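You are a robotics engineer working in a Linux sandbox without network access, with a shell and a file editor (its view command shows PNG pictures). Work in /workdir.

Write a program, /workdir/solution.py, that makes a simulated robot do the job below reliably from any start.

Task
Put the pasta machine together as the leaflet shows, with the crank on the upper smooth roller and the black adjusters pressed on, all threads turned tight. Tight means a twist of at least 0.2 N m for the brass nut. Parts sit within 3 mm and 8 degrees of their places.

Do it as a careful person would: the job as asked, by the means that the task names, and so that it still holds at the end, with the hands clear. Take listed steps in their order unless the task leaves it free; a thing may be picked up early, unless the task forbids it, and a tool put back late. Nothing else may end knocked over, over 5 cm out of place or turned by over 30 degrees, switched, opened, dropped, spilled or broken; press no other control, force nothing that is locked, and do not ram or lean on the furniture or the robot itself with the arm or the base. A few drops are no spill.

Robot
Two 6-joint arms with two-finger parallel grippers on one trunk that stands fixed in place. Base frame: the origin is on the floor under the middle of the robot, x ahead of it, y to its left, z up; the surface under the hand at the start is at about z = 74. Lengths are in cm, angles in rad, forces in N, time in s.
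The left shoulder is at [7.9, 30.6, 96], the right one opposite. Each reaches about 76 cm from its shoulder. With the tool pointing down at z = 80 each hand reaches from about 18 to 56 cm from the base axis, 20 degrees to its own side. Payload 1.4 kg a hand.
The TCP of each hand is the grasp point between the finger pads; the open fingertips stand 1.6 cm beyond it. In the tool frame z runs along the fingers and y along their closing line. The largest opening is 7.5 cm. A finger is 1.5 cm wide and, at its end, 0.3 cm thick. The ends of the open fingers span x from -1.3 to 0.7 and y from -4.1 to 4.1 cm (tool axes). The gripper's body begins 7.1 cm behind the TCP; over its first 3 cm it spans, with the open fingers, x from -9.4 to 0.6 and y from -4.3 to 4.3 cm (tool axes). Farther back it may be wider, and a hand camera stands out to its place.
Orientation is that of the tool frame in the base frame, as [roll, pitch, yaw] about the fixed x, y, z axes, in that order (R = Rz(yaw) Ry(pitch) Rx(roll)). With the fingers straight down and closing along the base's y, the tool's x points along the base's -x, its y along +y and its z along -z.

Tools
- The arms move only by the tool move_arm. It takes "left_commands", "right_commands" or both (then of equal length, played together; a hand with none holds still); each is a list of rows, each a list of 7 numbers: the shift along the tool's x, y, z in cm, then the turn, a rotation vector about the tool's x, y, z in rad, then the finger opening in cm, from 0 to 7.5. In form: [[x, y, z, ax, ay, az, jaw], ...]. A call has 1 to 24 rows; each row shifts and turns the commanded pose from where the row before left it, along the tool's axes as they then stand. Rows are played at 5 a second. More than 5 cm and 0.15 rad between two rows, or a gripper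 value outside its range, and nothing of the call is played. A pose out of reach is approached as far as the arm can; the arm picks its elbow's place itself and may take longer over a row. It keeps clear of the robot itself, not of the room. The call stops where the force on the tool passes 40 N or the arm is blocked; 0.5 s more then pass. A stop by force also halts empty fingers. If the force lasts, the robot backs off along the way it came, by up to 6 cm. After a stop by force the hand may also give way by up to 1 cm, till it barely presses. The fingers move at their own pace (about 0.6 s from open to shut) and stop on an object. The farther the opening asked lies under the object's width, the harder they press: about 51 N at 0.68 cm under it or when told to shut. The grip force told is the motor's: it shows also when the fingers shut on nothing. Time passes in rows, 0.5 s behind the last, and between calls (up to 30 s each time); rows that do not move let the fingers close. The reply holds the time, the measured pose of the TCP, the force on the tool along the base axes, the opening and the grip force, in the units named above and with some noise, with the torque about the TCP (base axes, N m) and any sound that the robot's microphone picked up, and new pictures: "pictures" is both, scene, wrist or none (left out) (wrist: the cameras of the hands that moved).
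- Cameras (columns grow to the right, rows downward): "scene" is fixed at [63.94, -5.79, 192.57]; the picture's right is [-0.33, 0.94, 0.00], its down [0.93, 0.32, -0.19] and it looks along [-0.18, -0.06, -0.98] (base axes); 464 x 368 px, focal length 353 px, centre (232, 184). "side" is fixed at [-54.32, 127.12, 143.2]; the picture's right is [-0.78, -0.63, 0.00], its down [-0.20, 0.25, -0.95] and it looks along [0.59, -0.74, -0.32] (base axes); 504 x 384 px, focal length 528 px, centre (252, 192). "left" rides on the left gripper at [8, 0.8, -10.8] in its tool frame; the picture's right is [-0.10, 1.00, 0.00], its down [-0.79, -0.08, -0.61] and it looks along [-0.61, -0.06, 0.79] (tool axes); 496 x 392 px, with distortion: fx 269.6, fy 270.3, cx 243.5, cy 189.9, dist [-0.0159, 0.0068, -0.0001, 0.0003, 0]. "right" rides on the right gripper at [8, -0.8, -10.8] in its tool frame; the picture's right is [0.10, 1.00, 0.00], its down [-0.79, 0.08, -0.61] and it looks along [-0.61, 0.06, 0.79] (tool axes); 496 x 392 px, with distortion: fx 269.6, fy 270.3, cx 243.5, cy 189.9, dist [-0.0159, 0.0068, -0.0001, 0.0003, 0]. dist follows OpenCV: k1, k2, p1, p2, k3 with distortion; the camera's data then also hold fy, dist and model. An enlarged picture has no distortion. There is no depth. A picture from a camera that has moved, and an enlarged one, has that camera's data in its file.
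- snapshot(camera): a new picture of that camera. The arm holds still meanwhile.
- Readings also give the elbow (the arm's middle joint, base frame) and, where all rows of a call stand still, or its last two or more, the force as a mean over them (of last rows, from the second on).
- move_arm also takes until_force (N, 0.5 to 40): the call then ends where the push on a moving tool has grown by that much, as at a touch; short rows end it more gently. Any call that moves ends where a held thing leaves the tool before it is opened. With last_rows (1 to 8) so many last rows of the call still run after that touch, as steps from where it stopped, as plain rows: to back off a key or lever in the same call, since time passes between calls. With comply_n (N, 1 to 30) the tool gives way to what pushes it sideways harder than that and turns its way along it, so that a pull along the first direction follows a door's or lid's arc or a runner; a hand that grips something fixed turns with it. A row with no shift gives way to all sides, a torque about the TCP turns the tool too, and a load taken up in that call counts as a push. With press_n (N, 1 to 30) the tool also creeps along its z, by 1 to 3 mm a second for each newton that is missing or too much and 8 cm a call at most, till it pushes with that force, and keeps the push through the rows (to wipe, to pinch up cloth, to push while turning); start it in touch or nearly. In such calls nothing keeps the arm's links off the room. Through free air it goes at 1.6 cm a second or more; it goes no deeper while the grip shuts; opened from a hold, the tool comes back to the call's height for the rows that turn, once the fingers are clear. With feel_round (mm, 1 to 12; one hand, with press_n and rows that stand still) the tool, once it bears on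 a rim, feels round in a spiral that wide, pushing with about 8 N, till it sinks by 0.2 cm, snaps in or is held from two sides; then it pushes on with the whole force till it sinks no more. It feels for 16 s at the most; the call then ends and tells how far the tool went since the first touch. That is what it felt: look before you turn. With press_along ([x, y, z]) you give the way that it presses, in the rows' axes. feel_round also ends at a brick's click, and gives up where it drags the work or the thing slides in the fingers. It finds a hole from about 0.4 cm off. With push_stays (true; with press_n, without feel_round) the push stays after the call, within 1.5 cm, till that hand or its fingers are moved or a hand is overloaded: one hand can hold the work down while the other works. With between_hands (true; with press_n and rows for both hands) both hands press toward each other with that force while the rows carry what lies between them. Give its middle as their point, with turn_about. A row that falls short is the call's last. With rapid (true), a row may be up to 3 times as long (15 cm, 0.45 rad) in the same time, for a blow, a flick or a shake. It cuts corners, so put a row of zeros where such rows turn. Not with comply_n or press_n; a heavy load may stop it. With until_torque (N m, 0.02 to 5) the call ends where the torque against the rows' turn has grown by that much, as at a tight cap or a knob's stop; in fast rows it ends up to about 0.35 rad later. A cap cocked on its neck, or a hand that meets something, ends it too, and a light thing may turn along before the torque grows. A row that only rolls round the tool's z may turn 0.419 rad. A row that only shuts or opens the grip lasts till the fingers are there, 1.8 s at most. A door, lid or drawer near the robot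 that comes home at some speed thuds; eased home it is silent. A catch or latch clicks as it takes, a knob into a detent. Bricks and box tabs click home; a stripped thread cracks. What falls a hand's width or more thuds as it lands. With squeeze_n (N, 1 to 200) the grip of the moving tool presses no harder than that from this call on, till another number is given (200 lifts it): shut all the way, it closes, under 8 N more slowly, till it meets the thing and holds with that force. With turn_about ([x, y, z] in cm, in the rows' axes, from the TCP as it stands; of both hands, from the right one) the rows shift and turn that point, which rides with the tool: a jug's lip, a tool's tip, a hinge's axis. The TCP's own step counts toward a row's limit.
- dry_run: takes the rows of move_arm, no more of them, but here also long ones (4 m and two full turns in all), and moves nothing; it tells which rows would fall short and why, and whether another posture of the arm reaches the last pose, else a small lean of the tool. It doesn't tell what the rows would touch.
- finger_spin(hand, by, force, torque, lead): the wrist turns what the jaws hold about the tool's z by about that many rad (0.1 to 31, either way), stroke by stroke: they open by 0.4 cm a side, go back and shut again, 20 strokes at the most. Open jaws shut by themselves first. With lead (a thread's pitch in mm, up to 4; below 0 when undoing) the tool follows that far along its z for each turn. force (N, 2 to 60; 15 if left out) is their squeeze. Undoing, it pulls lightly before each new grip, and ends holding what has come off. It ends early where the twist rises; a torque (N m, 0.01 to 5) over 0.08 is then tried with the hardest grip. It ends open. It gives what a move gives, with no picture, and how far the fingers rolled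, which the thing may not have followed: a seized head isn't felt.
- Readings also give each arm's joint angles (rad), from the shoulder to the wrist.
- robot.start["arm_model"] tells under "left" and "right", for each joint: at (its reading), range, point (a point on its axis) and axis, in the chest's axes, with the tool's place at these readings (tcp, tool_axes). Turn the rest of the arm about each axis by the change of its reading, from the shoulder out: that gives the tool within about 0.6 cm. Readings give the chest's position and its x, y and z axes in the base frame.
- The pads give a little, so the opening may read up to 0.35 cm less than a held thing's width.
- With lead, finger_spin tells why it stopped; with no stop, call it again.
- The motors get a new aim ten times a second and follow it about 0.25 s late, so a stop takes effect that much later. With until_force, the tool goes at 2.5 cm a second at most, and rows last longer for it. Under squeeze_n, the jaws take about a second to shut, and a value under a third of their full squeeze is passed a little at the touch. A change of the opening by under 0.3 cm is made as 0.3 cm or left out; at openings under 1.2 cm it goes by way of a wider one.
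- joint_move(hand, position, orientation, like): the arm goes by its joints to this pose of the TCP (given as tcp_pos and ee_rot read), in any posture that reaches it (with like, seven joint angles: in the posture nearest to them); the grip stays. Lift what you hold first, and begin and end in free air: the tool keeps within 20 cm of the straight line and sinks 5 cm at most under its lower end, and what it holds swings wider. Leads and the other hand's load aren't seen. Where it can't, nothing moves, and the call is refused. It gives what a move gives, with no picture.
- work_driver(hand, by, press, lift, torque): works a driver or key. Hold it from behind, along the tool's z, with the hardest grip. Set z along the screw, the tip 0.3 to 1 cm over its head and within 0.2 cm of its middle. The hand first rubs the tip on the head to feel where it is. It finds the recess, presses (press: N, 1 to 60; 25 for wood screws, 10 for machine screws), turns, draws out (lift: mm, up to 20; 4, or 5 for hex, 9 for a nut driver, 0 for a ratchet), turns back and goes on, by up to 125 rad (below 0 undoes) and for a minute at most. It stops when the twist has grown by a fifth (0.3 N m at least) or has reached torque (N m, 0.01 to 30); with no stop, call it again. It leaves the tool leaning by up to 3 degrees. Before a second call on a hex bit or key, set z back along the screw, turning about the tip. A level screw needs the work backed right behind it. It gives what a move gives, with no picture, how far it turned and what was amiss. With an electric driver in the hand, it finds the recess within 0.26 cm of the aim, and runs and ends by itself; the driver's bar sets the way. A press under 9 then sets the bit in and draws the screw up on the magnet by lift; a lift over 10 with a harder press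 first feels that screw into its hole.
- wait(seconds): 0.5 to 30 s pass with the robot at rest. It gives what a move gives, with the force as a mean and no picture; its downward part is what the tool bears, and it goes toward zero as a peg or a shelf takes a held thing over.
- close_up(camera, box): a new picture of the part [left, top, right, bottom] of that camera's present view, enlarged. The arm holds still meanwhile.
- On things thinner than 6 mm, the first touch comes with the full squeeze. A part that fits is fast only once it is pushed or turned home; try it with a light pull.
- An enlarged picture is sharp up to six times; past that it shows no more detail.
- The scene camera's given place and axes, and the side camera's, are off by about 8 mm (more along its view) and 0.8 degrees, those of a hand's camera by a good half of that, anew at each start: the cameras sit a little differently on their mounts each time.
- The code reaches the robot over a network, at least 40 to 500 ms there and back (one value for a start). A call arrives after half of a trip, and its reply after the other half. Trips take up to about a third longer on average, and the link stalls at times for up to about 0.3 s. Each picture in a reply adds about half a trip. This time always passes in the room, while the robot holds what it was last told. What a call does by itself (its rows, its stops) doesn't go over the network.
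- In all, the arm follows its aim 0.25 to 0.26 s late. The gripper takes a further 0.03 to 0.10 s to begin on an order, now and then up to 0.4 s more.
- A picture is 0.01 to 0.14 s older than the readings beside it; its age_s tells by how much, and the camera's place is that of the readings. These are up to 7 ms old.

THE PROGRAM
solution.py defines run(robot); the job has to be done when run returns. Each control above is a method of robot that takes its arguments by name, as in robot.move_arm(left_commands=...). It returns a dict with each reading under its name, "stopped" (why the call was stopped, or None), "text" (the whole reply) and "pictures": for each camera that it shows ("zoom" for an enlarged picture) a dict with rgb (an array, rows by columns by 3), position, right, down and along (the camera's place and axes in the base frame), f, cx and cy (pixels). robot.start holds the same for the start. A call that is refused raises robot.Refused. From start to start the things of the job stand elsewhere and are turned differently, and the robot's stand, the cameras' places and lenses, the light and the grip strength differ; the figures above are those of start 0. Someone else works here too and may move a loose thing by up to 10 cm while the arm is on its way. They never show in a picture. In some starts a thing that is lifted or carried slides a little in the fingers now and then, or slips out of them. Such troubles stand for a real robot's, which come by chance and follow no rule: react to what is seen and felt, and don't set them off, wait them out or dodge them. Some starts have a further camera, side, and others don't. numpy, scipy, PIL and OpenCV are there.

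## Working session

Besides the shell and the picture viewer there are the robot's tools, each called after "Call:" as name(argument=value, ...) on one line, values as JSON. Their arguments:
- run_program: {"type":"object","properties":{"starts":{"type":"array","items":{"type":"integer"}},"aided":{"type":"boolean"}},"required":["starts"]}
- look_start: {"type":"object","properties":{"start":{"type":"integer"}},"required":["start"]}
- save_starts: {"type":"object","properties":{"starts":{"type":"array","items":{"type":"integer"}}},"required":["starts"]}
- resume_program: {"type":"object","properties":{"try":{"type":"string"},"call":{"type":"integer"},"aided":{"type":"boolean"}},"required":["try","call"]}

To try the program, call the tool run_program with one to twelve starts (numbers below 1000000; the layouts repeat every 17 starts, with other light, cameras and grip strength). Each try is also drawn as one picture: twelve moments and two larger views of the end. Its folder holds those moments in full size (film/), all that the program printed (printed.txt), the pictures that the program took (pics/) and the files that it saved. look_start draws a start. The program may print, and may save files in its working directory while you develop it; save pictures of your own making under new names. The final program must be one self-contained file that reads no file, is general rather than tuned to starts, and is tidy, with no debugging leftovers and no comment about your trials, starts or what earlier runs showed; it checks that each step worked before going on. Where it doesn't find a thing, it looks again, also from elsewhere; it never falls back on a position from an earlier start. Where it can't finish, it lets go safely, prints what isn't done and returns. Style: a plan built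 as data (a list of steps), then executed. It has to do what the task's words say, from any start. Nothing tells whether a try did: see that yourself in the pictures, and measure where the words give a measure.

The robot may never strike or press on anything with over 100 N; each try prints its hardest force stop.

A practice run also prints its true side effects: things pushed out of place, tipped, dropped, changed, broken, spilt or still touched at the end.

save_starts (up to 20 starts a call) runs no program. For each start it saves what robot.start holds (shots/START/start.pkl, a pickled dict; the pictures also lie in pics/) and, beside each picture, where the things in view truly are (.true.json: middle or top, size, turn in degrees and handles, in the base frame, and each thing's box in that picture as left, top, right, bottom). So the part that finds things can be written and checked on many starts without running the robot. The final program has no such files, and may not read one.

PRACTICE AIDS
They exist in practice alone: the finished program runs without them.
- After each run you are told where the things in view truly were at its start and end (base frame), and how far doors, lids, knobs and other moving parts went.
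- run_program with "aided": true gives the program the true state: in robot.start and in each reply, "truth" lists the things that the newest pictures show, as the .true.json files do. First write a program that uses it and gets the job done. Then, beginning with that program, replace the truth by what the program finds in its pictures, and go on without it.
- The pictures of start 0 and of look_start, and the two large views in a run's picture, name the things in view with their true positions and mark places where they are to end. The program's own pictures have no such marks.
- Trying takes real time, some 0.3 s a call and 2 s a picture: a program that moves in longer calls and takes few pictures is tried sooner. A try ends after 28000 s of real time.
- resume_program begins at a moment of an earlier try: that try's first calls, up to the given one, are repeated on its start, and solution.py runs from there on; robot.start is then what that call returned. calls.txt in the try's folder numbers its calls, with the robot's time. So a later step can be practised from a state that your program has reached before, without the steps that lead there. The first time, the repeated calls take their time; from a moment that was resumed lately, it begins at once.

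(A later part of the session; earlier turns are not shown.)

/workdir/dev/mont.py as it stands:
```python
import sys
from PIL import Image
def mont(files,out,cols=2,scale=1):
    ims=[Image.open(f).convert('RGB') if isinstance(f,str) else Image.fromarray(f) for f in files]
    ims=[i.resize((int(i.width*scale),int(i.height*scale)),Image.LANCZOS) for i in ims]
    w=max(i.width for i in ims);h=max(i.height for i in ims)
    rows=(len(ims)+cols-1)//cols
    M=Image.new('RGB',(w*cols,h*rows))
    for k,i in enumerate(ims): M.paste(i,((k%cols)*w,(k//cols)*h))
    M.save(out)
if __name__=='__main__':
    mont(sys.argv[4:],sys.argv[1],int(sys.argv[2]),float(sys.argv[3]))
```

```bash
cd /workdir; cat src/f_find.py src/d_parts.py
```

```text
# ---------------------------------------------------------------- finding things by paint and edges

def stitch(whole, tiles):
    """One large picture from enlarged tiles, each brought to the brightness of the whole."""
    zoom = tiles[0]["f"] / whole["f"]
    size = tuple(int(n * zoom) for n in whole["rgb"].shape[1::-1])
    cx, cy = whole["cx"] * zoom, whole["cy"] * zoom
    grow = np.array([[zoom, 0, (zoom - 1) / 2], [0, zoom, (zoom - 1) / 2]])
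    coarse = cv2.warpAffine(whole["rgb"], grow, size, flags=cv2.INTER_CUBIC)
    out = coarse.copy()
    for tile in tiles:
        place = np.array([[1, 0, cx - tile["cx"]], [0, 1, cy - tile["cy"]]])
        under = cv2.warpAffine(coarse, place, tile["rgb"].shape[1::-1], flags=cv2.WARP_INVERSE_MAP)
        gain = np.median((under[::4, ::4] + 1.0) / (tile["rgb"][::4, ::4] + 1.0), axis=(0, 1))
        cv2.warpAffine(np.clip(tile["rgb"] * gain, 0, 255).astype(np.uint8), place, size, out, cv2.INTER_LINEAR, cv2.BORDER_TRANSPARENT)
    return dict(tiles[0], rgb=out, cx=cx, cy=cy)


def add_paints(view, level, white=0.5):
    """Gives the view one map for each paint, judged against the colour that the table has near each pixel."""
    shrink = max(2.0, view.size[0] / 200)
    small = np.log(cv2.resize(view.rgb, None, fx=1 / shrink, fy=1 / shrink, interpolation=cv2.INTER_AREA).astype(np.float32) + 4)
    hue = small[..., ::2] - small[..., 1:2]
    green = hue[(hue.max(2) < -0.03) & (hue.sum(2) < -0.18) & (small[..., 1] > 3.2)]
    typical = np.median(green, 0) if len(green) > 50 else np.array([-0.2, -0.16])
    weight = cv2.erode((np.linalg.norm(hue - typical, axis=2) < 0.11).astype(np.float32), np.ones((3, 3)))
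    sigma = min(40.0, 4.5 * view.scale(view.on_level(view.size / 2, level)) / shrink)
    for _ in range(2):
        overall = (small * weight[..., None]).sum((0, 1)) / max(weight.sum(), 1)
        field = cv2.GaussianBlur((small - overall) * weight[..., None], (0, 0), sigma)
        field = overall + field / (cv2.GaussianBlur(weight, (0, 0), sigma)[..., None] + 1e-3)
        rest = small - field
        weight = ((np.linalg.norm(rest[..., ::2] - rest[..., 1:2], axis=2) < 0.1) & (np.abs(rest[..., 1]) < 0.3)).astype(np.float32)
    r, g, b = (np.log(cv2.GaussianBlur(view.rgb[..., k].astype(np.float32), (0, 0), 1.0) + 4)
               - cv2.resize(np.ascontiguousarray(field[..., k], np.float32), tuple(view.size)) for k in range(3))
    light, red, blue = (r + g + b) / 3, r - g, b - g
    rise = lambda x, low, high: np.clip((x - low) / (high - low), 0, 1)
    near = lambda x, y, radius: rise(np.hypot(red - x, blue - y), 1.5 * radius, 0.7 * radius)
    neutral, glare = near(0.2, 0.16, 0.13), rise(view.rgb.min(2).astype(np.float32), 235, 250)
    view.paints = np.zeros((7, *light.shape), np.uint8)
    view.paints[TABLE] = 255 * near(0, 0, 0.1)
    view.paints[STEEL] = 255 * np.maximum(neutral * rise(light, -0.25, 0.15), glare)
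    view.paints[WHITE] = 255 * np.maximum(neutral * rise(light, white - 0.15, white + 0.15), glare)
    view.paints[BLACK] = 255 * near(0.2, 0.18, 0.16) * rise(light, 0.05, -0.3)
    brass = rise(red, 0.1, 0.2) * rise(red, 0.7, 0.55) * rise(blue, -0.05, -0.2)
    dazzling = rise(view.rgb[..., 1].astype(np.float32), 215, 235) * rise(cv2.blur(brass, (2 * round(sigma * shrink / 4) + 1,) * 2), 0.03, 0.07)
    view.paints[BRASS] = 255 * np.maximum(brass, dazzling)
    view.paints[RED] = 255 * rise(red, 0.55, 0.72)
    view.paints[WOOD] = 255 * near(0.42, 0.04, 0.14)
    return view


def likeness(view):
    return cv2.resize(view.tones, (464, 368), interpolation=cv2.INTER_AREA)


def changes(view, earlier):
    """The pixels at which a fixed camera's view differs from an earlier likeness."""
    difference = likeness(view) - earlier
    marked = np.linalg.norm(difference - np.median(difference, (0, 1)), axis=2) > 0.13
    return cv2.resize(cv2.dilate(marked.astype(np.uint8), np.ones((5, 5))), tuple(view.size)) > 0


def paint_match(view, shape, T, shifts=((0, 0),), blockers=None):
    """Share of the shape's spots that show their paint, for each pixel shift."""
    points, paints = apply(T, shape.spots), shape.paints
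    weights = 1 / np.sqrt(np.bincount(paints)[paints])
    whole = weights.sum()
    if blockers is not None:
        shown = ~blockers.hidden(view.T[:3, 3], points) & view.inside(view.project(points), 0)
        points, paints, weights = points[shown], paints[shown], weights[shown]
    x, y = np.moveaxis(np.clip(np.round(view.project(points)[:, None] + shifts), 0, view.size - 1).astype(int), 2, 0)
    return weights @ view.paints[paints[:, None], y, x] / 255 / max(weights.sum(), 0.5 * whole)


class Sighting:
    """A pose at which a picture seems to show a thing of some kind."""

    def __init__(self, kind, T, cov, score, paint=1.0):
        self.kind, self.T, self.cov, self.score, self.paint = kind, T, cov, score, paint
        self.centre = apply(T, kind.shape.centre)


def reversed_pose(T, centre):
    return nudge(T, np.array([0, 0, 0, 0, 0, math.pi]), centre)


def locate(view, shape, T, cov, centre, others, widely=True):
    """The best fit of one shape among others that may hide it, given a prior round T."""
    hiding, bodies = [Body(s, P, matched=False) for s, P in others], []
    for start in [T] + (scatter(view, shape, T, cov, centre, others) if widely else []):
        body = Body(shape, Unknown(T, cov, centre))
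        body.where.T = start
        fit([(view, None)], [body] + hiding, (9, 6, 4, 3, 2) if start is T else (5, 4, 3, 2))
        bodies.append(body)
    return max(bodies, key=lambda body: body.support - 0.003 * body.where.strain)


def judge(view, kind, T, cov, others, widely=False):
    """Fits one thing into a view, starting at T, and rates how well edges and paint agree."""
    shape = kind.shape
    middle = apply(T, shape.centre)
    part = view.crop(middle, 1.4 * shape.radius + 1.5 + 1.5 * widely, max(14.0 + 12 * widely, 90 / shape.radius))
    near = [(s, P) for s, P in others if np.linalg.norm(apply(P, s.centre) - middle) < s.radius + shape.radius + 12]
    body = locate(part, shape, T, cov, middle, near, widely)
    paint = paint_match(part, shape, body.T, blockers=Solids(near))[0]
    shown = body.seen / max(1, len(part.visible(shape, body.T, Solids([(shape, body.T)]))))
    score = body.support * min(1.0, 0.2 + 0.35 * widely + paint) * min(1.0, 0.5 + shown) - 0.002 * body.where.strain
    return Sighting(kind, body.T, body.where.cov, score, paint)


def pin_evidence(view, T, others):
    """For each of the four flips in which a top bar fills the same space, how far a picture speaks for its pin being there."""
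    evidence = []
    for P in T @ FLIPS:
        middle = apply(P, PIN.centre)
        part, pin = view.crop(middle, 1.6, 45.0), Body(PIN, Unknown(P, spread(0.05, 0.3), middle))
        whole = len(part.visible(PIN, P, Solids([(PIN, P)]), border=-1000))
        fit([(part, None)], [pin] + [Body(s, Q, matched=False) for s, Q in [(BAR.shape, P)] + others], (4, 3, 2))
        evidence.append((pin.support - 0.27) * min(1.0, pin.seen / max(whole, 1)))
    return np.array(evidence)


def sweep(view, kind, rests, middle, level, reach):
    """The likeliest poses round a point over all headings and ways of resting, best first."""
    shape = kind.shape
    part = view.crop(middle, shape.radius * 1.2 + reach, max(3.0, min(12.0, 40 / shape.radius)))
    scale, found = part.scale(middle), []
    blur = 3 if shape.radius * scale > 30 else 2
    for number, rest in rests:
        count = max(1, round(rest.turns * min(10.0, shape.radius * scale / (1.4 * blur))))
        for yaw in np.arange(count) * rest.turns / count:
            T = turn(EZ, yaw) @ rest.T
            centre = apply(T, shape.centre) + (0, 0, level)
            T = moved(T, part.on_level(part.project(middle), centre[2]) - centre + (0, 0, level))
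            edges = shape.contour(apply(inv(T), part.T[:3, 3]))
            edges = edges[np.linspace(0, len(edges) - 1, 90).astype(int)]
            shifts, score = part.slide(*part.normals(apply(T, edges[:, :3]), edges[:, 3:] @ T[:3, :3].T), int(reach * scale) + blur, blur)
            score = score * (0.2 + paint_match(part, shape, T, shifts))
            k = score.argmax()
            step = part.on_level(part.project(middle) + shifts[k], centre[2]) - part.on_level(part.project(middle), centre[2])
            found.append((score[k], number, yaw, moved(T, step)))
    found.sort(key=lambda item: -item[0])
    kept = []
    for item in found:
        if all(item[1] != other[1] or abs(wrap(item[2] - other[2])) > 0.4 for other in kept) and item[0] > 0.75 * found[0][0]:
            kept.append(item)
    return [(score, number, T) for score, number, _, T in kept]


def taken_up(view, placed):
    """The pixels that known things fill; where the base has changed its looks, something may lie on it."""
    return view.mask((s, T) for s, T in placed if s is not BASE.shape) | view.mask((s, T) for s, T in placed if s is BASE.shape) & ~view.changed


def judge_resting(view, kind, T, relief, others, sideways, yaw=10.0, more=0.0, widely=False):
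    """Fits a thing that rests in about this way on whatever is under it."""
    cov = kind.rest_of(T).spread(T, sideways, yaw) + spread((0, 0, 0.3), (5, 5, 0)) * relief.bears(kind.shape, T) + more
    return judge(view, kind, relief.settle(kind.shape, T, view.T[:3, 3]), cov, others, widely)


def aloft(view, sighting, relief, others):
    """A sighting of a long part, or one of it lying across tall things if that fits as well."""
    shape, ray = sighting.kind.shape, sighting.centre - view.T[:3, 3]
    for height, top in ((9.5, 10.2), (12.0, 12.5)):
        upper, T = Relief(relief.level, relief.placed, top), moved(sighting.T, ray / ray[2] * (relief.level + height + 1 - sighting.centre[2]))
        if shape.radius > 3 and np.mean(upper.under(shape, T)[1] > relief.level + height - 1.5) > 0.08:
            rival = judge_resting(view, sighting.kind, T, upper, others, 1.5)
            if rival.score > sighting.score - 0.03:
                return rival
    return sighting


def erase(view, placed):
    """Takes the paints of known things out of a view, so that nothing else is made of them."""
    for shape, T in placed:
        covered = cv2.dilate(taken_up(view, [(shape, T)]).astype(np.uint8), np.ones((3, 3))) > 0
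        for paint in {*shape.paints, *([WHITE] if STEEL in shape.paints else [])}:
            view.paints[paint][covered] = 0


def search(view, kind, relief, others, wanted, allowed, on_table, every_rest=False):
    """Up to `wanted` sightings of a kind among the pixels that `allowed` marks."""
    shape, level, view = kind.shape, relief.level, copy.copy(view)
    view.paints = view.paints.copy()
    shrink = max(1.0, view.scale(view.on_level(view.size / 2, level)) / 5)
    small = lambda image: cv2.resize(image, None, fx=1 / shrink, fy=1 / shrink, interpolation=cv2.INTER_AREA)
    grown = lambda mask: cv2.dilate(small(mask.astype(np.uint8) * 255), np.ones((3, 3))) > 0
    paint = small(view.paints[shape.paints[0]]) / 255 * small(allowed.astype(np.uint8))
    paint[grown(taken_up(view, [(s, T) for s, T in others if s.paints[0] != WOOD]))] = 0
    rests = list(enumerate(kind.rests if every_rest else kind.rests[:1]))
    found = []
    for _ in range(2 * wanted + 14):
        density = cv2.GaussianBlur(paint, (0, 0), 4 * kind.girth)
        y, x = np.unravel_index(density.argmax(), density.shape)
        if density[y, x] < 0.22 or sum(s.score > 0.7 for s in found) >= wanted:
            break
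        middle = view.on_level((np.array([x, y]) + 0.5) * shrink, level + apply(kind.rests[0].T, shape.centre)[2])
        around = others + [(shape, s.T) for s in found if s.score > 0.6]
        guesses = [g for g in sweep(view, kind, rests, middle, level, max(1.2, 0.85 * shape.radius))[:2 + len(rests)] if g[0] > 0.3]
        tries = [judge_resting(view, kind, T, relief, around, 1.5) for _, _, T in guesses]
        for sighting, (rough, _, _) in zip(tries, guesses):
            sighting.score = max(sighting.score, min(0.55, 0.7 * rough) * (sighting.paint > 0.4))
        best = max(tries, key=lambda s: s.score, default=None)
        if best is not None and kind.rest_of(best.T).turns > 4:
            best = max(best, judge_resting(view, kind, reversed_pose(best.T, best.centre), relief, around, 1.0), key=lambda s: s.score)
        if best is not None and relief.placed:
            best = aloft(view, best, relief, around)
        cv2.circle(paint, (int(x), int(y)), round(5 * max(1.5, 0.4 * shape.radius)), 0, -1)
        if best is not None and best.score > 0.4 and on_table(best.centre) and view.marks(allowed, apply(best.T, shape.spots)).mean() > 0.3:
            found.append(best)
            if best.score > 0.6:
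                paint[grown(view.mask([(shape, best.T)]))] = 0
            if best.score > 0.68:
                erase(view, [(shape, best.T)])
    kept = []
    for sighting in sorted(found, key=lambda s: -s.score):
        taken = Solids([(s, T) for s, T in others if s.paints[0] != WOOD] + [(shape, s.T) for s in kept])
        if np.mean(taken.distance(apply(sighting.T, shape.spots)) < 0) < 0.3:
            kept.append(sighting)
    return kept[:wanted]
# ---------------------------------------------------------------- the parts of the kit

def base_shape(plate=1.2, ease=0.08, rod=8.3, rod_r=0.39, rod_top=13.2, gauge=1.03, ridge=1.82, half=0.24, length=6.0,
               outer=-13.2, end_y=6.16, end_a=-13.46, end_b=-9.76, label_x=4.5, label_a=-7.14, label_b=-5.34):
    """Origin on the table midway between the rods; x toward the crank, y toward the smooth rollers."""
    s = Shape(0.3).box((-14 + ease, 10.4 - ease), (-7.5 + ease, 7.5 - ease), (ease, plate - ease), sides=False, soft=True)
    s.prism(2, [(-label_x, label_a), (label_x, label_a), (label_x, label_b), (-label_x, label_b)], plate, plate, (False, True), False)
    rails = [((outer - half, outer + half), (-length, length))]
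    for side in (-1, 1):
        s.rod(2, (side * rod, 0), plate, rod_top, rod_r, (False, False)).hole(2, (side * rod, 0), rod_top, rod_r - 0.08)
        rails.append(((end_a, end_b), (side * end_y - half, side * end_y + half)))
        rails += [((side * rod + off - half, side * rod + off + half), (-length, length)) for off in (-gauge, gauge)]
    for x, y in rails:
        s.box(x, y, (plate, ridge), caps=(False, True), sides=False)
    return s.tint(STEEL, (-11.5, -6, -2, 2, 6), (-4, 0, 6.5), plate).finish()


def frame_shape(thick=0.7, wide=6.6, tall=9.6, slot=3.5, gapw=0.65, floor=3.7, pin=5.7, pin_r=0.3, pin_top=10.2, bore=0.44):
    """Origin at the middle of the lower edge; x across the plate."""
    outline = [(-wide, 0), (wide, 0), (wide, tall)]
    for y in (slot, -slot):
        outline += [(y + gapw, tall), (y + gapw, floor), (y - gapw, floor), (y - gapw, tall)]
    s = Shape(0.2).prism(0, outline + [(-wide, tall)], -thick, thick).hole(2, (0, 0), tall, bore)
    s.block((-thick, thick), (-wide, wide), (0, floor)).block((-thick, thick), (gapw - slot, slot - gapw), (0, tall))
    for side in (-1, 1):
        s.block((-thick, thick), (side * (slot + gapw), side * wide), (0, tall))
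        s.rod(2, (0, side * pin), tall, pin_top, pin_r, (False, True))
    return s.tint(RED, 0, (-5, -1.8, 1.8, 5), (3, 6, 9)).finish()


def roller_shape(ribbed, body=7.5, radius=1.25, bevel=0.2, axle=0.58, tip=11.2, gear_a=-10.08, gear_b=-9.25, gear_r=1.3):
    """Origin at the middle of the drum; x toward the plain end."""
    s = Shape(0.2).rod(0, (0, 0), -body, body, radius, bevel=bevel)
    s.rod(0, (0, 0), body, tip, axle, (False, True)).rod(0, (0, 0), gear_b, -body, axle, (False, False))
    s.rod(0, (0, 0), gear_a, gear_b, gear_r, (False, False), False).hole(0, (0, 0), gear_a, axle - 0.04, -1)
    for level, sign in ((gear_a + 0.08, -1), (gear_b, 1)):
        s.circle(0, (0, 0), level, gear_r - 0.1, (0, sign), (1, 0.5 * sign), soft=True)
    s.tint(BRASS if ribbed else STEEL, (-6, -3.6, -1.2, 1.2, 3.6, 6), (-0.4, 0.4)).tint(STEEL, (-8.3, 8.5, 10))
    return s.tint(BLACK, -9.7, (-0.7, 0, 0.7), (-0.5, 0.5)).finish()


def block_shape(long=1.2, inner=0.73, waist=0.6, wide=0.94, tall=1.91, under=1.0, foot=0.71):
    """Origin under the middle; x across the frame that it straddles."""
    half = [(long, -wide), (long, wide), (inner, wide), (inner, waist)]
    half += [(-x, y) for x, y in half[:1:-1]]
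    outline = half + [(-x, -y) for x, y in half]
    s = Shape(0.08).prism(2, outline, under, tall, (False, True), False)
    s.box((-foot, foot), (-waist, waist), (0, under), caps=(True, False)).block((-long, long), (-waist, waist), (under, tall))
    for side in (-1, 1):
        x = sorted((side * inner, side * long))
        s.box(x, (-wide, wide), (under, tall), caps=(False, False))
        s.line((side * long, -wide, under), (side * long, wide, under), side * EX, -EZ)
    return s.tint(WHITE, (-0.8, 0, 0.8), (-0.3, 0.3), tall).finish()


def with_pin(s):
    """Adds the top bar's pin for the adjuster."""
    return s.rod(2, (0, 3.5), 1.18, 2.17, 0.33, (False, True))


def bar_shape(wide=0.785, long=6.58, low=0.02, thick=1.18, bore=0.43, eye=5.7, eye_r=0.35):
    """Origin under the middle hole; the adjuster's pin stands toward +y."""
    s = with_pin(Shape(0.12).box((-wide, wide), (-long, long), (low, thick)))
    for y, radius in ((-eye, eye_r), (0, bore), (eye, eye_r)):
        s.hole(2, (0, y), thick, radius).hole(2, (0, y), 0, radius, -1)
    return s.tint(STEEL, (-0.3, 0.3), (-4.6, -3, -1.3, 1.3, 2.5, 4.6), 0.9).finish()


def nut_shape(neck=0.8, neck_r=0.8, radius=1.22, tall=1.9, bore=0.42):
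    s = Shape(0.08).rod(2, (0, 0), 0, neck, neck_r, (True, False)).rod(2, (0, 0), neck, tall, radius)
    return s.hole(2, (0, 0), tall, bore).hole(2, (0, 0), 0, bore, -1).tint(BRASS, (-0.6, 0.6), (-0.6, 0.6), 1.5).finish()


def guard_shape(deep=1.6, wide=5.8, tall=9.0, wall=0.3, grip_a=-1.32, grip_b=-0.38, grip_y=2.5, top=10.8):
    """Origin under the middle; open toward +x."""
    s = Shape(0.2).prism(2, [(-deep, -wide), (deep, -wide), (deep, wide), (-deep, wide)], 0, tall, (False, True))
    s.line((-deep, -wide, 0), (-deep, wide, 0), -EX, -EX)
    s.block((-deep, wall - deep), (-wide, wide), (0, tall)).block((-deep, deep), (-wide, wide), (tall - wall, tall))
    for side in (-1, 1):
        s.block((-deep, deep), (side * (wide - wall), side * wide), (0, tall))
        s.line((-deep, side * wide, 0), (deep, side * wide, 0), side * EY, side * EY)
    return s.box((grip_a, grip_b), (-grip_y, grip_y), (tall, top)).tint(RED, -1.4, (-5, 0, 5), (2, 5)).tint(RED, (-1, 1), (-5, 0, 5), 8.8).finish()


def adjuster_shape(stem=2.0, stem_r=0.75, radius=1.15, tall=3.4):
    """Origin at the mouth of the socket; z toward the knob."""
    s = Shape(0.08).rod(2, (0, 0), 0, stem, stem_r, (True, False)).rod(2, (0, 0), stem, tall, radius)
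    return s.tint(BLACK, 0, 0, (0.4, 1.2)).tint(BLACK, (-0.5, 0.5), (-0.5, 0.5), 2.8).finish()


def crank_shape(hub=3.2, hub_r=0.95, bore=0.65, seam=2.1, arm=2.7, arm_w=0.6, throw=5.5, over=6.25, grip_r=1.0, end=8.0):
    """Origin at the mouth of the socket; x along the axle, the arm toward -z."""
    s = Shape(0.12).rod(0, (0, 0), 0, hub, hub_r).hole(0, (0, 0), 0, bore, -1).circle(0, (0, 0), seam, hub_r, (1, 0))
    s.box((arm, hub), (-arm_w, arm_w), (-over, -0.8))
    s.tint(STEEL, (0.6, 1.6, 2.6)).tint(STEEL, 2.95, 0, (-2, -4)).tint(WOOD, (4, 5.5, 7), 0, -throw)
    return s.rod(0, (0, -throw), hub, end, grip_r, bevel=0.2).finish()


def roller_rack_shape(inner=7.7, outer=9.05, long=11.25, floor=0.6, wall=2.0, lug=3.0):
    s = Shape(0.3).block((-inner, inner), (-long, long), (0, floor))
    for side in (-1, 1):
        x = sorted((side * inner, side * outer))
        s.box(x, (-long, long), (0, wall), sides=False, soft=True).line((-inner, side * long, floor), (inner, side * long, floor), EZ, side * EY)
        for y in (-9.75, -3.25, 3.25, 9.75):
            s.block(x, (y - 1.4, y - 0.65), (wall, lug)).block(x, (y + 0.65, y + 1.4), (wall, lug))
    return s.tint(WOOD, (-8.4, -4, 4, 8.4), (-6.5, 0, 6.5), 1).finish()


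def frame_rack_shape(wide=6.5, long=6.25, floor=0.8, rib=1.6):
    s = Shape(0.3).box((-wide, wide), (-long, long), (0, floor), sides=False, soft=True)
    for x in (-4.55, -2.45, 2.45, 4.55):
        s.block((x - 0.25, x + 0.25), (-long, long), (floor, rib))
    return s.tint(WOOD, (-5.7, -1, 1, 5.7), (-5, 0, 5), floor).finish()


def bar_rack_shape(wide=5.0, inner=3.6, outer=4.8, tall=1.2, web=0.8, web_top=0.6):
    s = Shape(0.2).box((-web, web), (-inner, inner), (0, web_top), caps=(False, True), sides=False)
    s.box((-wide, wide), (-outer, -inner), (0, tall)).box((-wide, wide), (inner, outer), (0, tall))
    return s.tint(WOOD, (-4, -2, 0, 2, 4), (-4.2, 4.2), 1).tint(WOOD, 0, (-2, 0, 2), 0.5).finish()
```

```bash
cd /workdir; python3 dev/mont.py /tmp/m.png 2 1.3 runs/047_start86/ov/0330_ribbed_roller.jpg runs/047_start86/ov/0332_ribbed_roller.jpg runs/047_start86/ov/0338_held.jpg runs/047_start86/ov/0348_measure.jpg; cat dev/trace.py | head -80
```

```text
import pickle, sys, os, traceback
np.set_printoptions(precision=2,suppress=True,linewidth=200)
cv2.setNumThreads(1)
_LOG=open('log.txt','w',buffering=1); _REC=open('rec.pkl','wb'); _T0=time.time(); _N=[0,0,0.0]
def trace(*a): print('c%d p%d t%.0f'%tuple(_N),*a,file=_LOG)
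def record(*a): pickle.dump(a,_REC); _REC.flush()
class Counted:
    def __init__(s,r): s.r=r; s.start=r.start; s.Refused=r.Refused
    def __getattr__(s,n):
        def call(**k):
            _N[0]+=1; out=getattr(s.r,n)(**k); _N[1]+=bool(out.get('pictures')); _N[2]=out.get('time',_N[2])
            odd=[l for l in out.get('text','').split('\n') if l and not l.startswith(('time','left_','right_','chest','stops so','left joints','right joints','picture','zoom','camera'))]
            if odd and n!='close_up' and n!='snapshot': trace('TEXT',odd,repr(out.get('heard')))
            return out
        return call
def _names():
    d={id(v):k for k,v in globals().items() if isinstance(v,(type,Kind,Shape)) and getattr(v,'__module__',__name__)==__name__}
    d.update({id(v.shape):k+'.shape' for k,v in globals().items() if isinstance(v,Kind)}); d.update({id(s):'SEATS[%d]'%k for k,s in enumerate(SEATS)}); return d
def checkpoint(world,tag):
    if isinstance(tag,list): world._done=tag; tag=len(tag)
    names=_names()
    class P(pickle.Pickler):
        def persistent_id(s,o): return 'ROBOT' if o is world.robot else names.get(id(o))
        def reducer_override(s,o):
            return (getattr,(type(o),'__new__')) if False else NotImplemented
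    with open('state_%d.pkl'%_N[0],'wb') as f: P(f,protocol=1).dump(world)
    trace('CHECKPOINT',tag,'real %.0f cpu %.0f'%(time.time()-_T0,time.process_time()))
def restore(robot,f):
    class U(pickle.Unpickler):
        def persistent_load(s,n): return robot if n=='ROBOT' else eval(n)
    return U(open(f,'rb')).load()
_run=run
def main(robot): _run(robot)
def resume(robot,f):
    world=restore(robot,f); plan=make_plan(); carry_out(world,plan,{plan[k] for k in world._done})
def run(robot):
    try: main(Counted(robot))
    except Exception: trace(traceback.format_exc()); print('CRASH')
    import resource; trace('END real %.0f cpu %.0f rss %d'%(time.time()-_T0,time.process_time(),resource.getrusage(0).ru_maxrss/1024))
def snap(tag,view,bodies):
    os.makedirs('ov',exist_ok=True); im=view.rgb[:,:,::-1].copy(); bl=Solids((b.shape,b.T) for b in bodies)
    for b in bodies:
        if b.matched:
            e=view.visible(b.shape,b.T,bl,250)
            for p in view.project(apply(b.T,e[:,:3])): cv2.circle(im,(int(p[0]*8),int(p[1]*8)),5,(255,255,0),-1,cv2.LINE_AA,3)
    cv2.imwrite('ov/%04d_%s.jpg'%(_N[0],tag.replace(' ','_')),im)
    names=_names()
    pickle.dump(dict(rgb=cv2.imencode('.jpg',view.rgb,[cv2.IMWRITE_JPEG_QUALITY,96,cv2.IMWRITE_JPEG_SAMPLING_FACTOR,cv2.IMWRITE_JPEG_SAMPLING_FACTOR_444])[1],f=view.f,c=view.c,size=view.size,T=view.T,
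        bodies=[(names.get(id(b.shape)) or b.shape.solid_list,b.T,b.matched) for b in bodies]),open('ov/%04d_%s.pkl'%(_N[0],tag.replace(' ','_')),'wb'))
def record_view(v):
    w=copy.copy(v); w.maps={}; w.paints=None; d=dict(w.__dict__); d['rgb']=cv2.imencode('.jpg',v.rgb,[cv2.IMWRITE_JPEG_QUALITY,97,cv2.IMWRITE_JPEG_SAMPLING_FACTOR,cv2.IMWRITE_JPEG_SAMPLING_FACTOR_444])[1]
    pickle.dump(d,open('view_%d.pkl'%_N[0],'wb'))
_print=print
def print(*a,file=None):
    _print(*a,file=file) if file else _print(' '.join(map(str,a))[:110])
```

View /tmp/m.png

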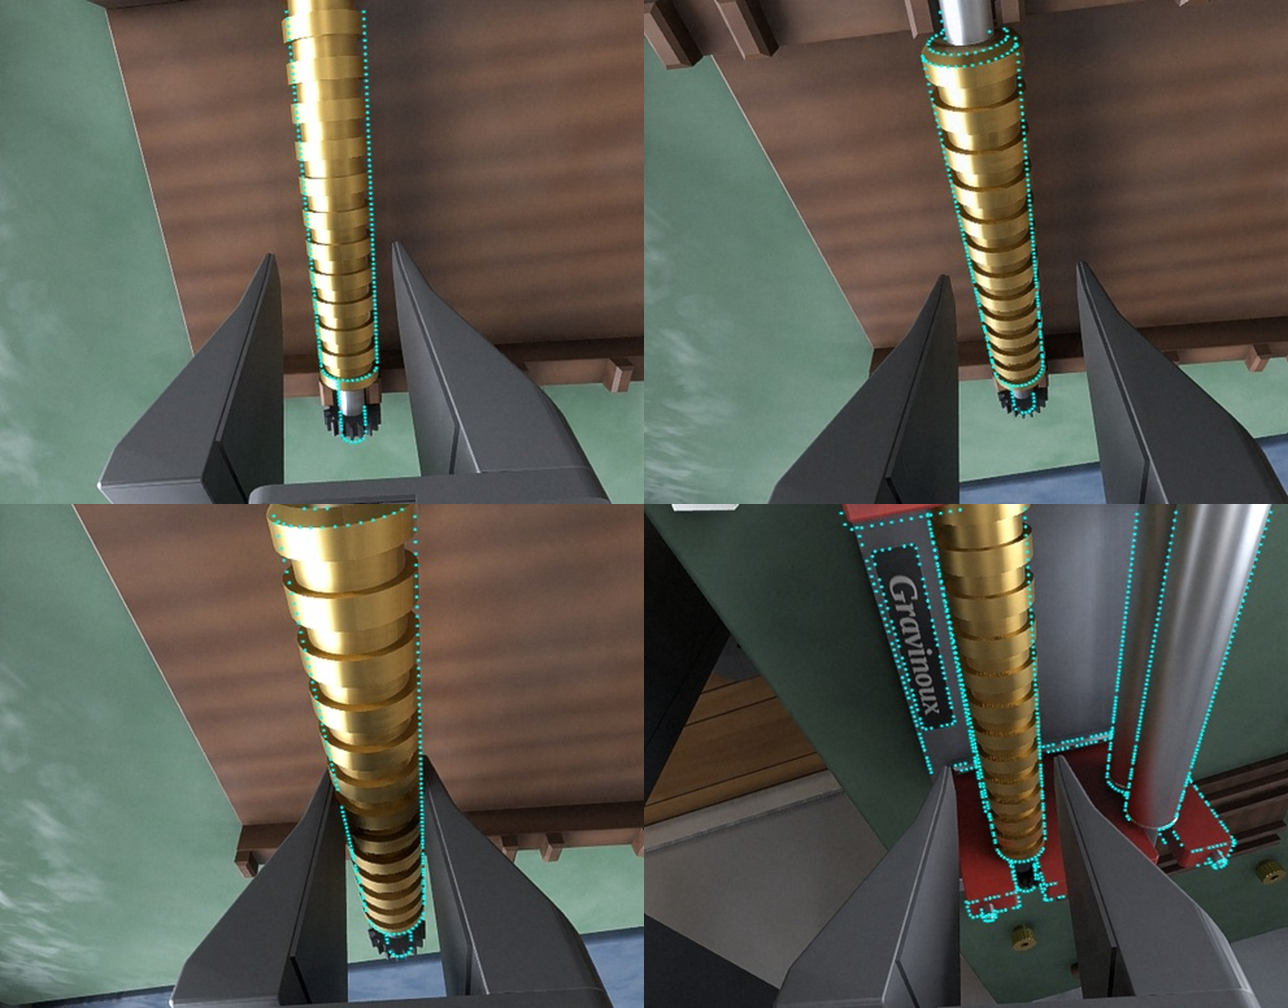

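```bash
cd /workdir; grep -E "thing (ribbed|smooth) roller" runs/*/log.txt | awk '{for(i=1;i<=NF;i++) if($i=="turn" && $(i+1)>90) print}' | cut -c1-160; grep -cE "thing (ribbed|smooth) roller" runs/*/log.txt | awk -F: '{s+=$2} END{print s}'; cat dev/t_pin.py; cat src/e_view.py | sed -n 1,135p
```

```text
runs/039_start45/log.txt:c229 p73 t479 thing ribbed roller score 0.84 [-0.58 -0.36  1.2 ] turn 178.1 [32.94 27.02 76.92]
runs/039_start45/log.txt:c232 p74 t488 thing ribbed roller score 0.86 [ 0.17  1.2  -0.29] turn 179.6 [33.11 28.22 76.63]
runs/039_start45/log.txt:c235 p75 t498 thing ribbed roller score 0.84 [-0.22  0.11  0.04] turn 177.7 [32.89 28.33 76.67]
runs/039_start45/log.txt:c238 p76 t508 thing ribbed roller score 0.82 [ 0.17 -0.45 -0.07] turn 176.8 [33.06 27.89 76.6 ]
runs/039_start45/log.txt:c241 p77 t518 thing ribbed roller score 0.85 [-0.15 -0.27  0.15] turn 176.7 [32.91 27.61 76.74]
runs/039_start45/log.txt:c244 p78 t527 thing ribbed roller score 0.85 [ 0.13  1.06 -0.27] turn 176.4 [33.04 28.68 76.47]
runs/039_start45/log.txt:c247 p79 t537 thing ribbed roller score 0.83 [-0.19 -0.25  0.14] turn 175.8 [32.85 28.42 76.61]
runs/039_start51/log.txt:c241 p75 t508 thing smooth roller score 0.93 [-0.12  0.77 -0.41] turn 178.8 [32.78 38.11 75.13]
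runs/039_start51/log.txt:c244 p76 t516 thing smooth roller score 0.79 [ 0.04 -0.88 -0.06] turn 179.9 [32.82 37.23 75.07]
runs/039_start51/log.txt:c262 p80 t555 thing smooth roller score 0.88 [ 0.46 -0.84 -0.44] turn 178.3 [33.32 36.33 75.07]
runs/039_start51/log.txt:c265 p81 t565 thing smooth roller score 0.88 [ 0.03  0.8  -0.13] turn 178.8 [33.34 37.13 74.94]
runs/047_start80/log.txt:c366 p105 t694 thing ribbed roller score 0.83 [-0.3  -0.23  1.01] turn 178.9 [40.03 41.08 77.08]
runs/047_start80/log.txt:c369 p106 t703 thing ribbed roller score 0.78 [-0.02  0.8  -0.12] turn 179.0 [40.02 41.88 76.97]
runs/047_start86/log.txt:c330 p91 t695 thing ribbed roller score 0.70 [-0.2   0.61  0.3 ] turn 176.2 [45.29 46.04 76.34]
181
import sys; args=sys.argv[1:]; sys.argv=sys.argv[:1]
src=open('t_cal.py').read(); exec(src[:src.index('def looks')])
PIN=Shape(0.05).rod(2,(0,3.5),1.18,2.17,0.33,(False,True)).finish()
BODY=Shape().block((-.785,.785),(-6.58,6.58),(.02,1.18)).finish()
FL=[shift(z=.6)@R@shift(z=-.6) for R in (np.eye(4),turn(EZ,math.pi),turn(EY,math.pi),turn(EX,math.pi))]
def shp(n):
    if isinstance(n,str): return eval(n)
    s=Shape(); s.solid_list=n; return s
def ev(v,T,others):
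    c=apply(T,PIN.centre); part=v.crop(c,1.6,45.0)
    b=Body(PIN,Unknown(T,spread(.05,.3),c))
    whole=len(part.visible(PIN,T,Solids([(PIN,T)]),border=-1000))
    fit([(part,None)],[b,Body(BODY,T,matched=False)]+others,(4,3,2))
    return b.support,b.seen/max(whole,1),v.scale(c)
for f in sorted(sum((glob.glob(f'../runs/{a}/ov/*.pkl') for a in args),[])):
    if not any(k in f for k in ('top_bar','measure','held')): continue
    d=pickle.load(open(f,'rb')); bs=[b for b in d['bodies'] if b[2] and b[0]=='BAR.shape']
    if not bs or ('measure' in f and d['bodies'][-1][0]!='BAR.shape'): continue
    T=bs[-1][1]; v=load_view(f)
    others=[Body(shp(n),P,matched=False) for n,P,m in d['bodies'] if P is not T and isinstance(n,str)]
    hands=[(n,P) for n,P,m in d['bodies'] if not isinstance(n,str)]
    for n,P in hands:
        s=Shape(); s.solid_list=n
        try: s.finish(); others.append(Body(s,P,matched=False))
        except Exception as e: pass
    r=[ev(v,T@F,others) for F in FL]
    print(f.split('/')[2][-2:],f.split('/')[-1][:9],' '.join('%.2f/%.1f'%a[:2] for a in r),'%.0f'%r[0][2])
# ---------------------------------------------------------------- pictures and edge matching

def camera_pose(picture):
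    axes = np.array([picture["right"], picture["down"], picture["along"]], float).T
    return pose(picture["position"], Rotation.from_matrix(axes).as_matrix())


def nudge(T, step, centre=None):
    """The pose turned by step[3:] about a centre and shifted by step[:3], both along the outer axes."""
    centre = T[:3, 3] if centre is None else centre
    R = rot(step[3:])
    return pose(centre + R @ (T[:3, 3] - centre) + step[:3], R @ T[:3, :3])


def offset_of(T, reference, centre=None):
    """The step that nudges the reference into T."""
    centre = reference[:3, 3] if centre is None else centre
    return np.concatenate([apply(T @ inv(reference), centre) - centre, rotvec(T[:3, :3] @ reference[:3, :3].T)])


class View:
    """One picture as a pinhole image, with the camera's pose as it is believed to be."""

    BINS = 12

    def __init__(self, picture, T=None):
        self.rgb = np.ascontiguousarray(picture["rgb"][:, :, :3])
        self.f = np.array([picture["f"], picture.get("fy", picture["f"])], float)
        self.c = np.array([picture["cx"], picture["cy"]], float) - 0.5
        if np.any(picture.get("dist", 0)):
            K = np.array([[self.f[0], 0, self.c[0]], [0, self.f[1], self.c[1]], [0, 0, 1]])
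            self.rgb = cv2.undistort(self.rgb, K, np.array(picture["dist"], float))
        self.size = np.array(self.rgb.shape[1::-1])
        self.stated = camera_pose(picture)
        self.T = self.stated if T is None else T
        self.maps, self.paints, self.changed = {}, None, np.False_

    @property
    def tones(self):
        if "tones" not in self.maps:
            r, g, b = cv2.split(np.log(cv2.GaussianBlur(self.rgb.astype(np.float32), (0, 0), 0.8) + 14))
            self.maps["tones"] = cv2.merge([(r + g + b) / 3, 1.3 * (r - g), 0.7 * ((r + g) / 2 - b)])
        return self.maps["tones"]

    def crop(self, point, radius, most=math.inf):
        """The part of the picture round a point, shrunk to at most `most` pixels per cm."""
        scale, middle = self.scale(point), self.project(point)
        low = np.clip(np.round(middle - radius * scale), 0, self.size - 16).astype(int)
        high = np.clip(np.round(middle + radius * scale), low + 16, self.size).astype(int)
        part = copy.copy(self)
        part.size = np.maximum(np.round((high - low) * min(1.0, most / scale)), 8).astype(int)
        factor = part.size / (high - low)
        cut = lambda image: cv2.resize(image[low[1]:high[1], low[0]:high[0]], tuple(part.size), interpolation=cv2.INTER_AREA)
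        part.rgb, part.maps = cut(self.rgb), {}
        part.paints = None if self.paints is None else np.array([cut(layer) for layer in self.paints])
        part.f, part.c = self.f * factor, (self.c - low + 0.5) * factor - 0.5
        return part

    def project(self, points):
        local = (np.asarray(points, float) - self.T[:3, 3]) @ self.T[:3, :3]
        return local[..., :2] / np.maximum(local[..., 2:], 0.5) * self.f + self.c

    def inside(self, pixels, border=3):
        return ((pixels > border) & (pixels < self.size - 1 - border)).all(-1)

    def marks(self, mask, points):
        """A mask's values where the picture shows these points."""
        x, y = np.clip(self.project(points), 0, self.size - 1).astype(int).T
        return mask[y, x]

    def rays(self, pixels):
        flat = (np.asarray(pixels, float) - self.c) / self.f
        return np.concatenate([flat, np.ones_like(flat[..., :1])], -1) @ self.T[:3, :3].T

    def on_level(self, pixels, z):
        rays = self.rays(pixels)
        return self.T[:3, 3] + rays * ((z - self.T[2, 3]) / rays[..., 2:])

    def scale(self, point):
        """Pixels per cm at a point."""
        return self.f[0] / max(1.0, (point - self.T[:3, 3]) @ self.T[:3, 2])

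    def mask(self, placed):
        out = np.zeros(self.size[::-1], np.uint8)
        for shape, T in placed:
            for hull in shape.hulls:
                pixels = np.clip(self.project(apply(T, hull)), -2000, 2000)
                cv2.fillConvexPoly(out, cv2.convexHull(np.round(pixels * 8).astype(np.int32)), 1, cv2.LINE_8, 3)
        return out > 0

    def visible(self, shape, T, blockers, most=700, border=3):
        """Edge points of a shape (own frame) that this picture should show."""
        edges = shape.contour(apply(inv(T), self.T[:3, 3]))
        points = apply(T, edges[:, :3])
        pixels = self.project(points)
        run = np.linalg.norm(self.project(points + 0.1 * edges[:, 3:] @ T[:3, :3].T) - pixels, axis=1) * 10
        keep = self.inside(pixels, border) & ((points - self.T[:3, 3]) @ self.T[:3, 2] > 2)
        share = np.minimum(1, run * shape.spacing / 3.0) * keep
        share *= min(1.0, 1.6 * most / max(share.sum(), 1))
        keep = np.diff(np.floor(np.cumsum(share)), prepend=0) > 0
        edges, points = edges[keep], points[keep]
        return edges[~blockers.hidden(self.T[:3, 3], points)]

    def normals(self, points, directions):
        pixels = self.project(points)
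        along = unit(self.project(points + 0.02 * directions) - pixels)
        return pixels, along[:, ::-1] * (-1, 1)

    def edge_profile(self, pixels, normals, reach):
        """Edge strength across each point at whole-pixel steps from -reach to reach."""
        steps = np.arange(-reach - 1, reach + 2)
        along = normals[:, ::-1] * (1, -1)
        line = pixels[:, None] + steps[None, :, None] * normals[:, None]
        side = [cv2.remap(self.tones, (line + k * along[:, None]).astype(np.float32), None, cv2.INTER_LINEAR,
                          borderMode=cv2.BORDER_REPLICATE) for k in (-1.5, 0, 1.5)]
        mean = sum(side) / 3
        across = np.linalg.norm(mean[:, 2:] - mean[:, :-2], axis=2) / 2
        lengthwise = np.linalg.norm(side[2] - side[0], axis=2)[:, 1:-1] / 3
        return np.maximum(across - 0.8 * lengthwise, 0)

    def match(self, pixels, normals, reach):
        """For each point the offset to the likeliest edge across it, and how clear that edge is (0..1)."""
        strength = self.edge_profile(pixels, normals, reach + 1)
        before, here, after = strength[:, :-2], strength[:, 1:-1], strength[:, 2:]
        place = np.arange(-reach, reach + 1) + np.clip(0.5 * (before - after) / np.minimum(before - 2 * here + after, -1e-6), -0.5, 0.5)
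        clear = np.maximum(here - 0.008, 0) * (here >= before) * (here > after)
        clear = clear / (clear + 0.035)
        best = np.argmax(clear * np.exp(-1.5 * (place / reach) ** 2), 1)
        rows = np.arange(len(pixels))
        return place[rows, best], clear[rows, best]

    def response(self, blur):
        """Per edge direction, how near each pixel is to a clear edge of that direction."""
        if "raw" not in self.maps:
            gx, gy = (cv2.Sobel(self.tones, cv2.CV_32F, *d, ksize=3) / 8 for d in ((1, 0), (0, 1)))
```

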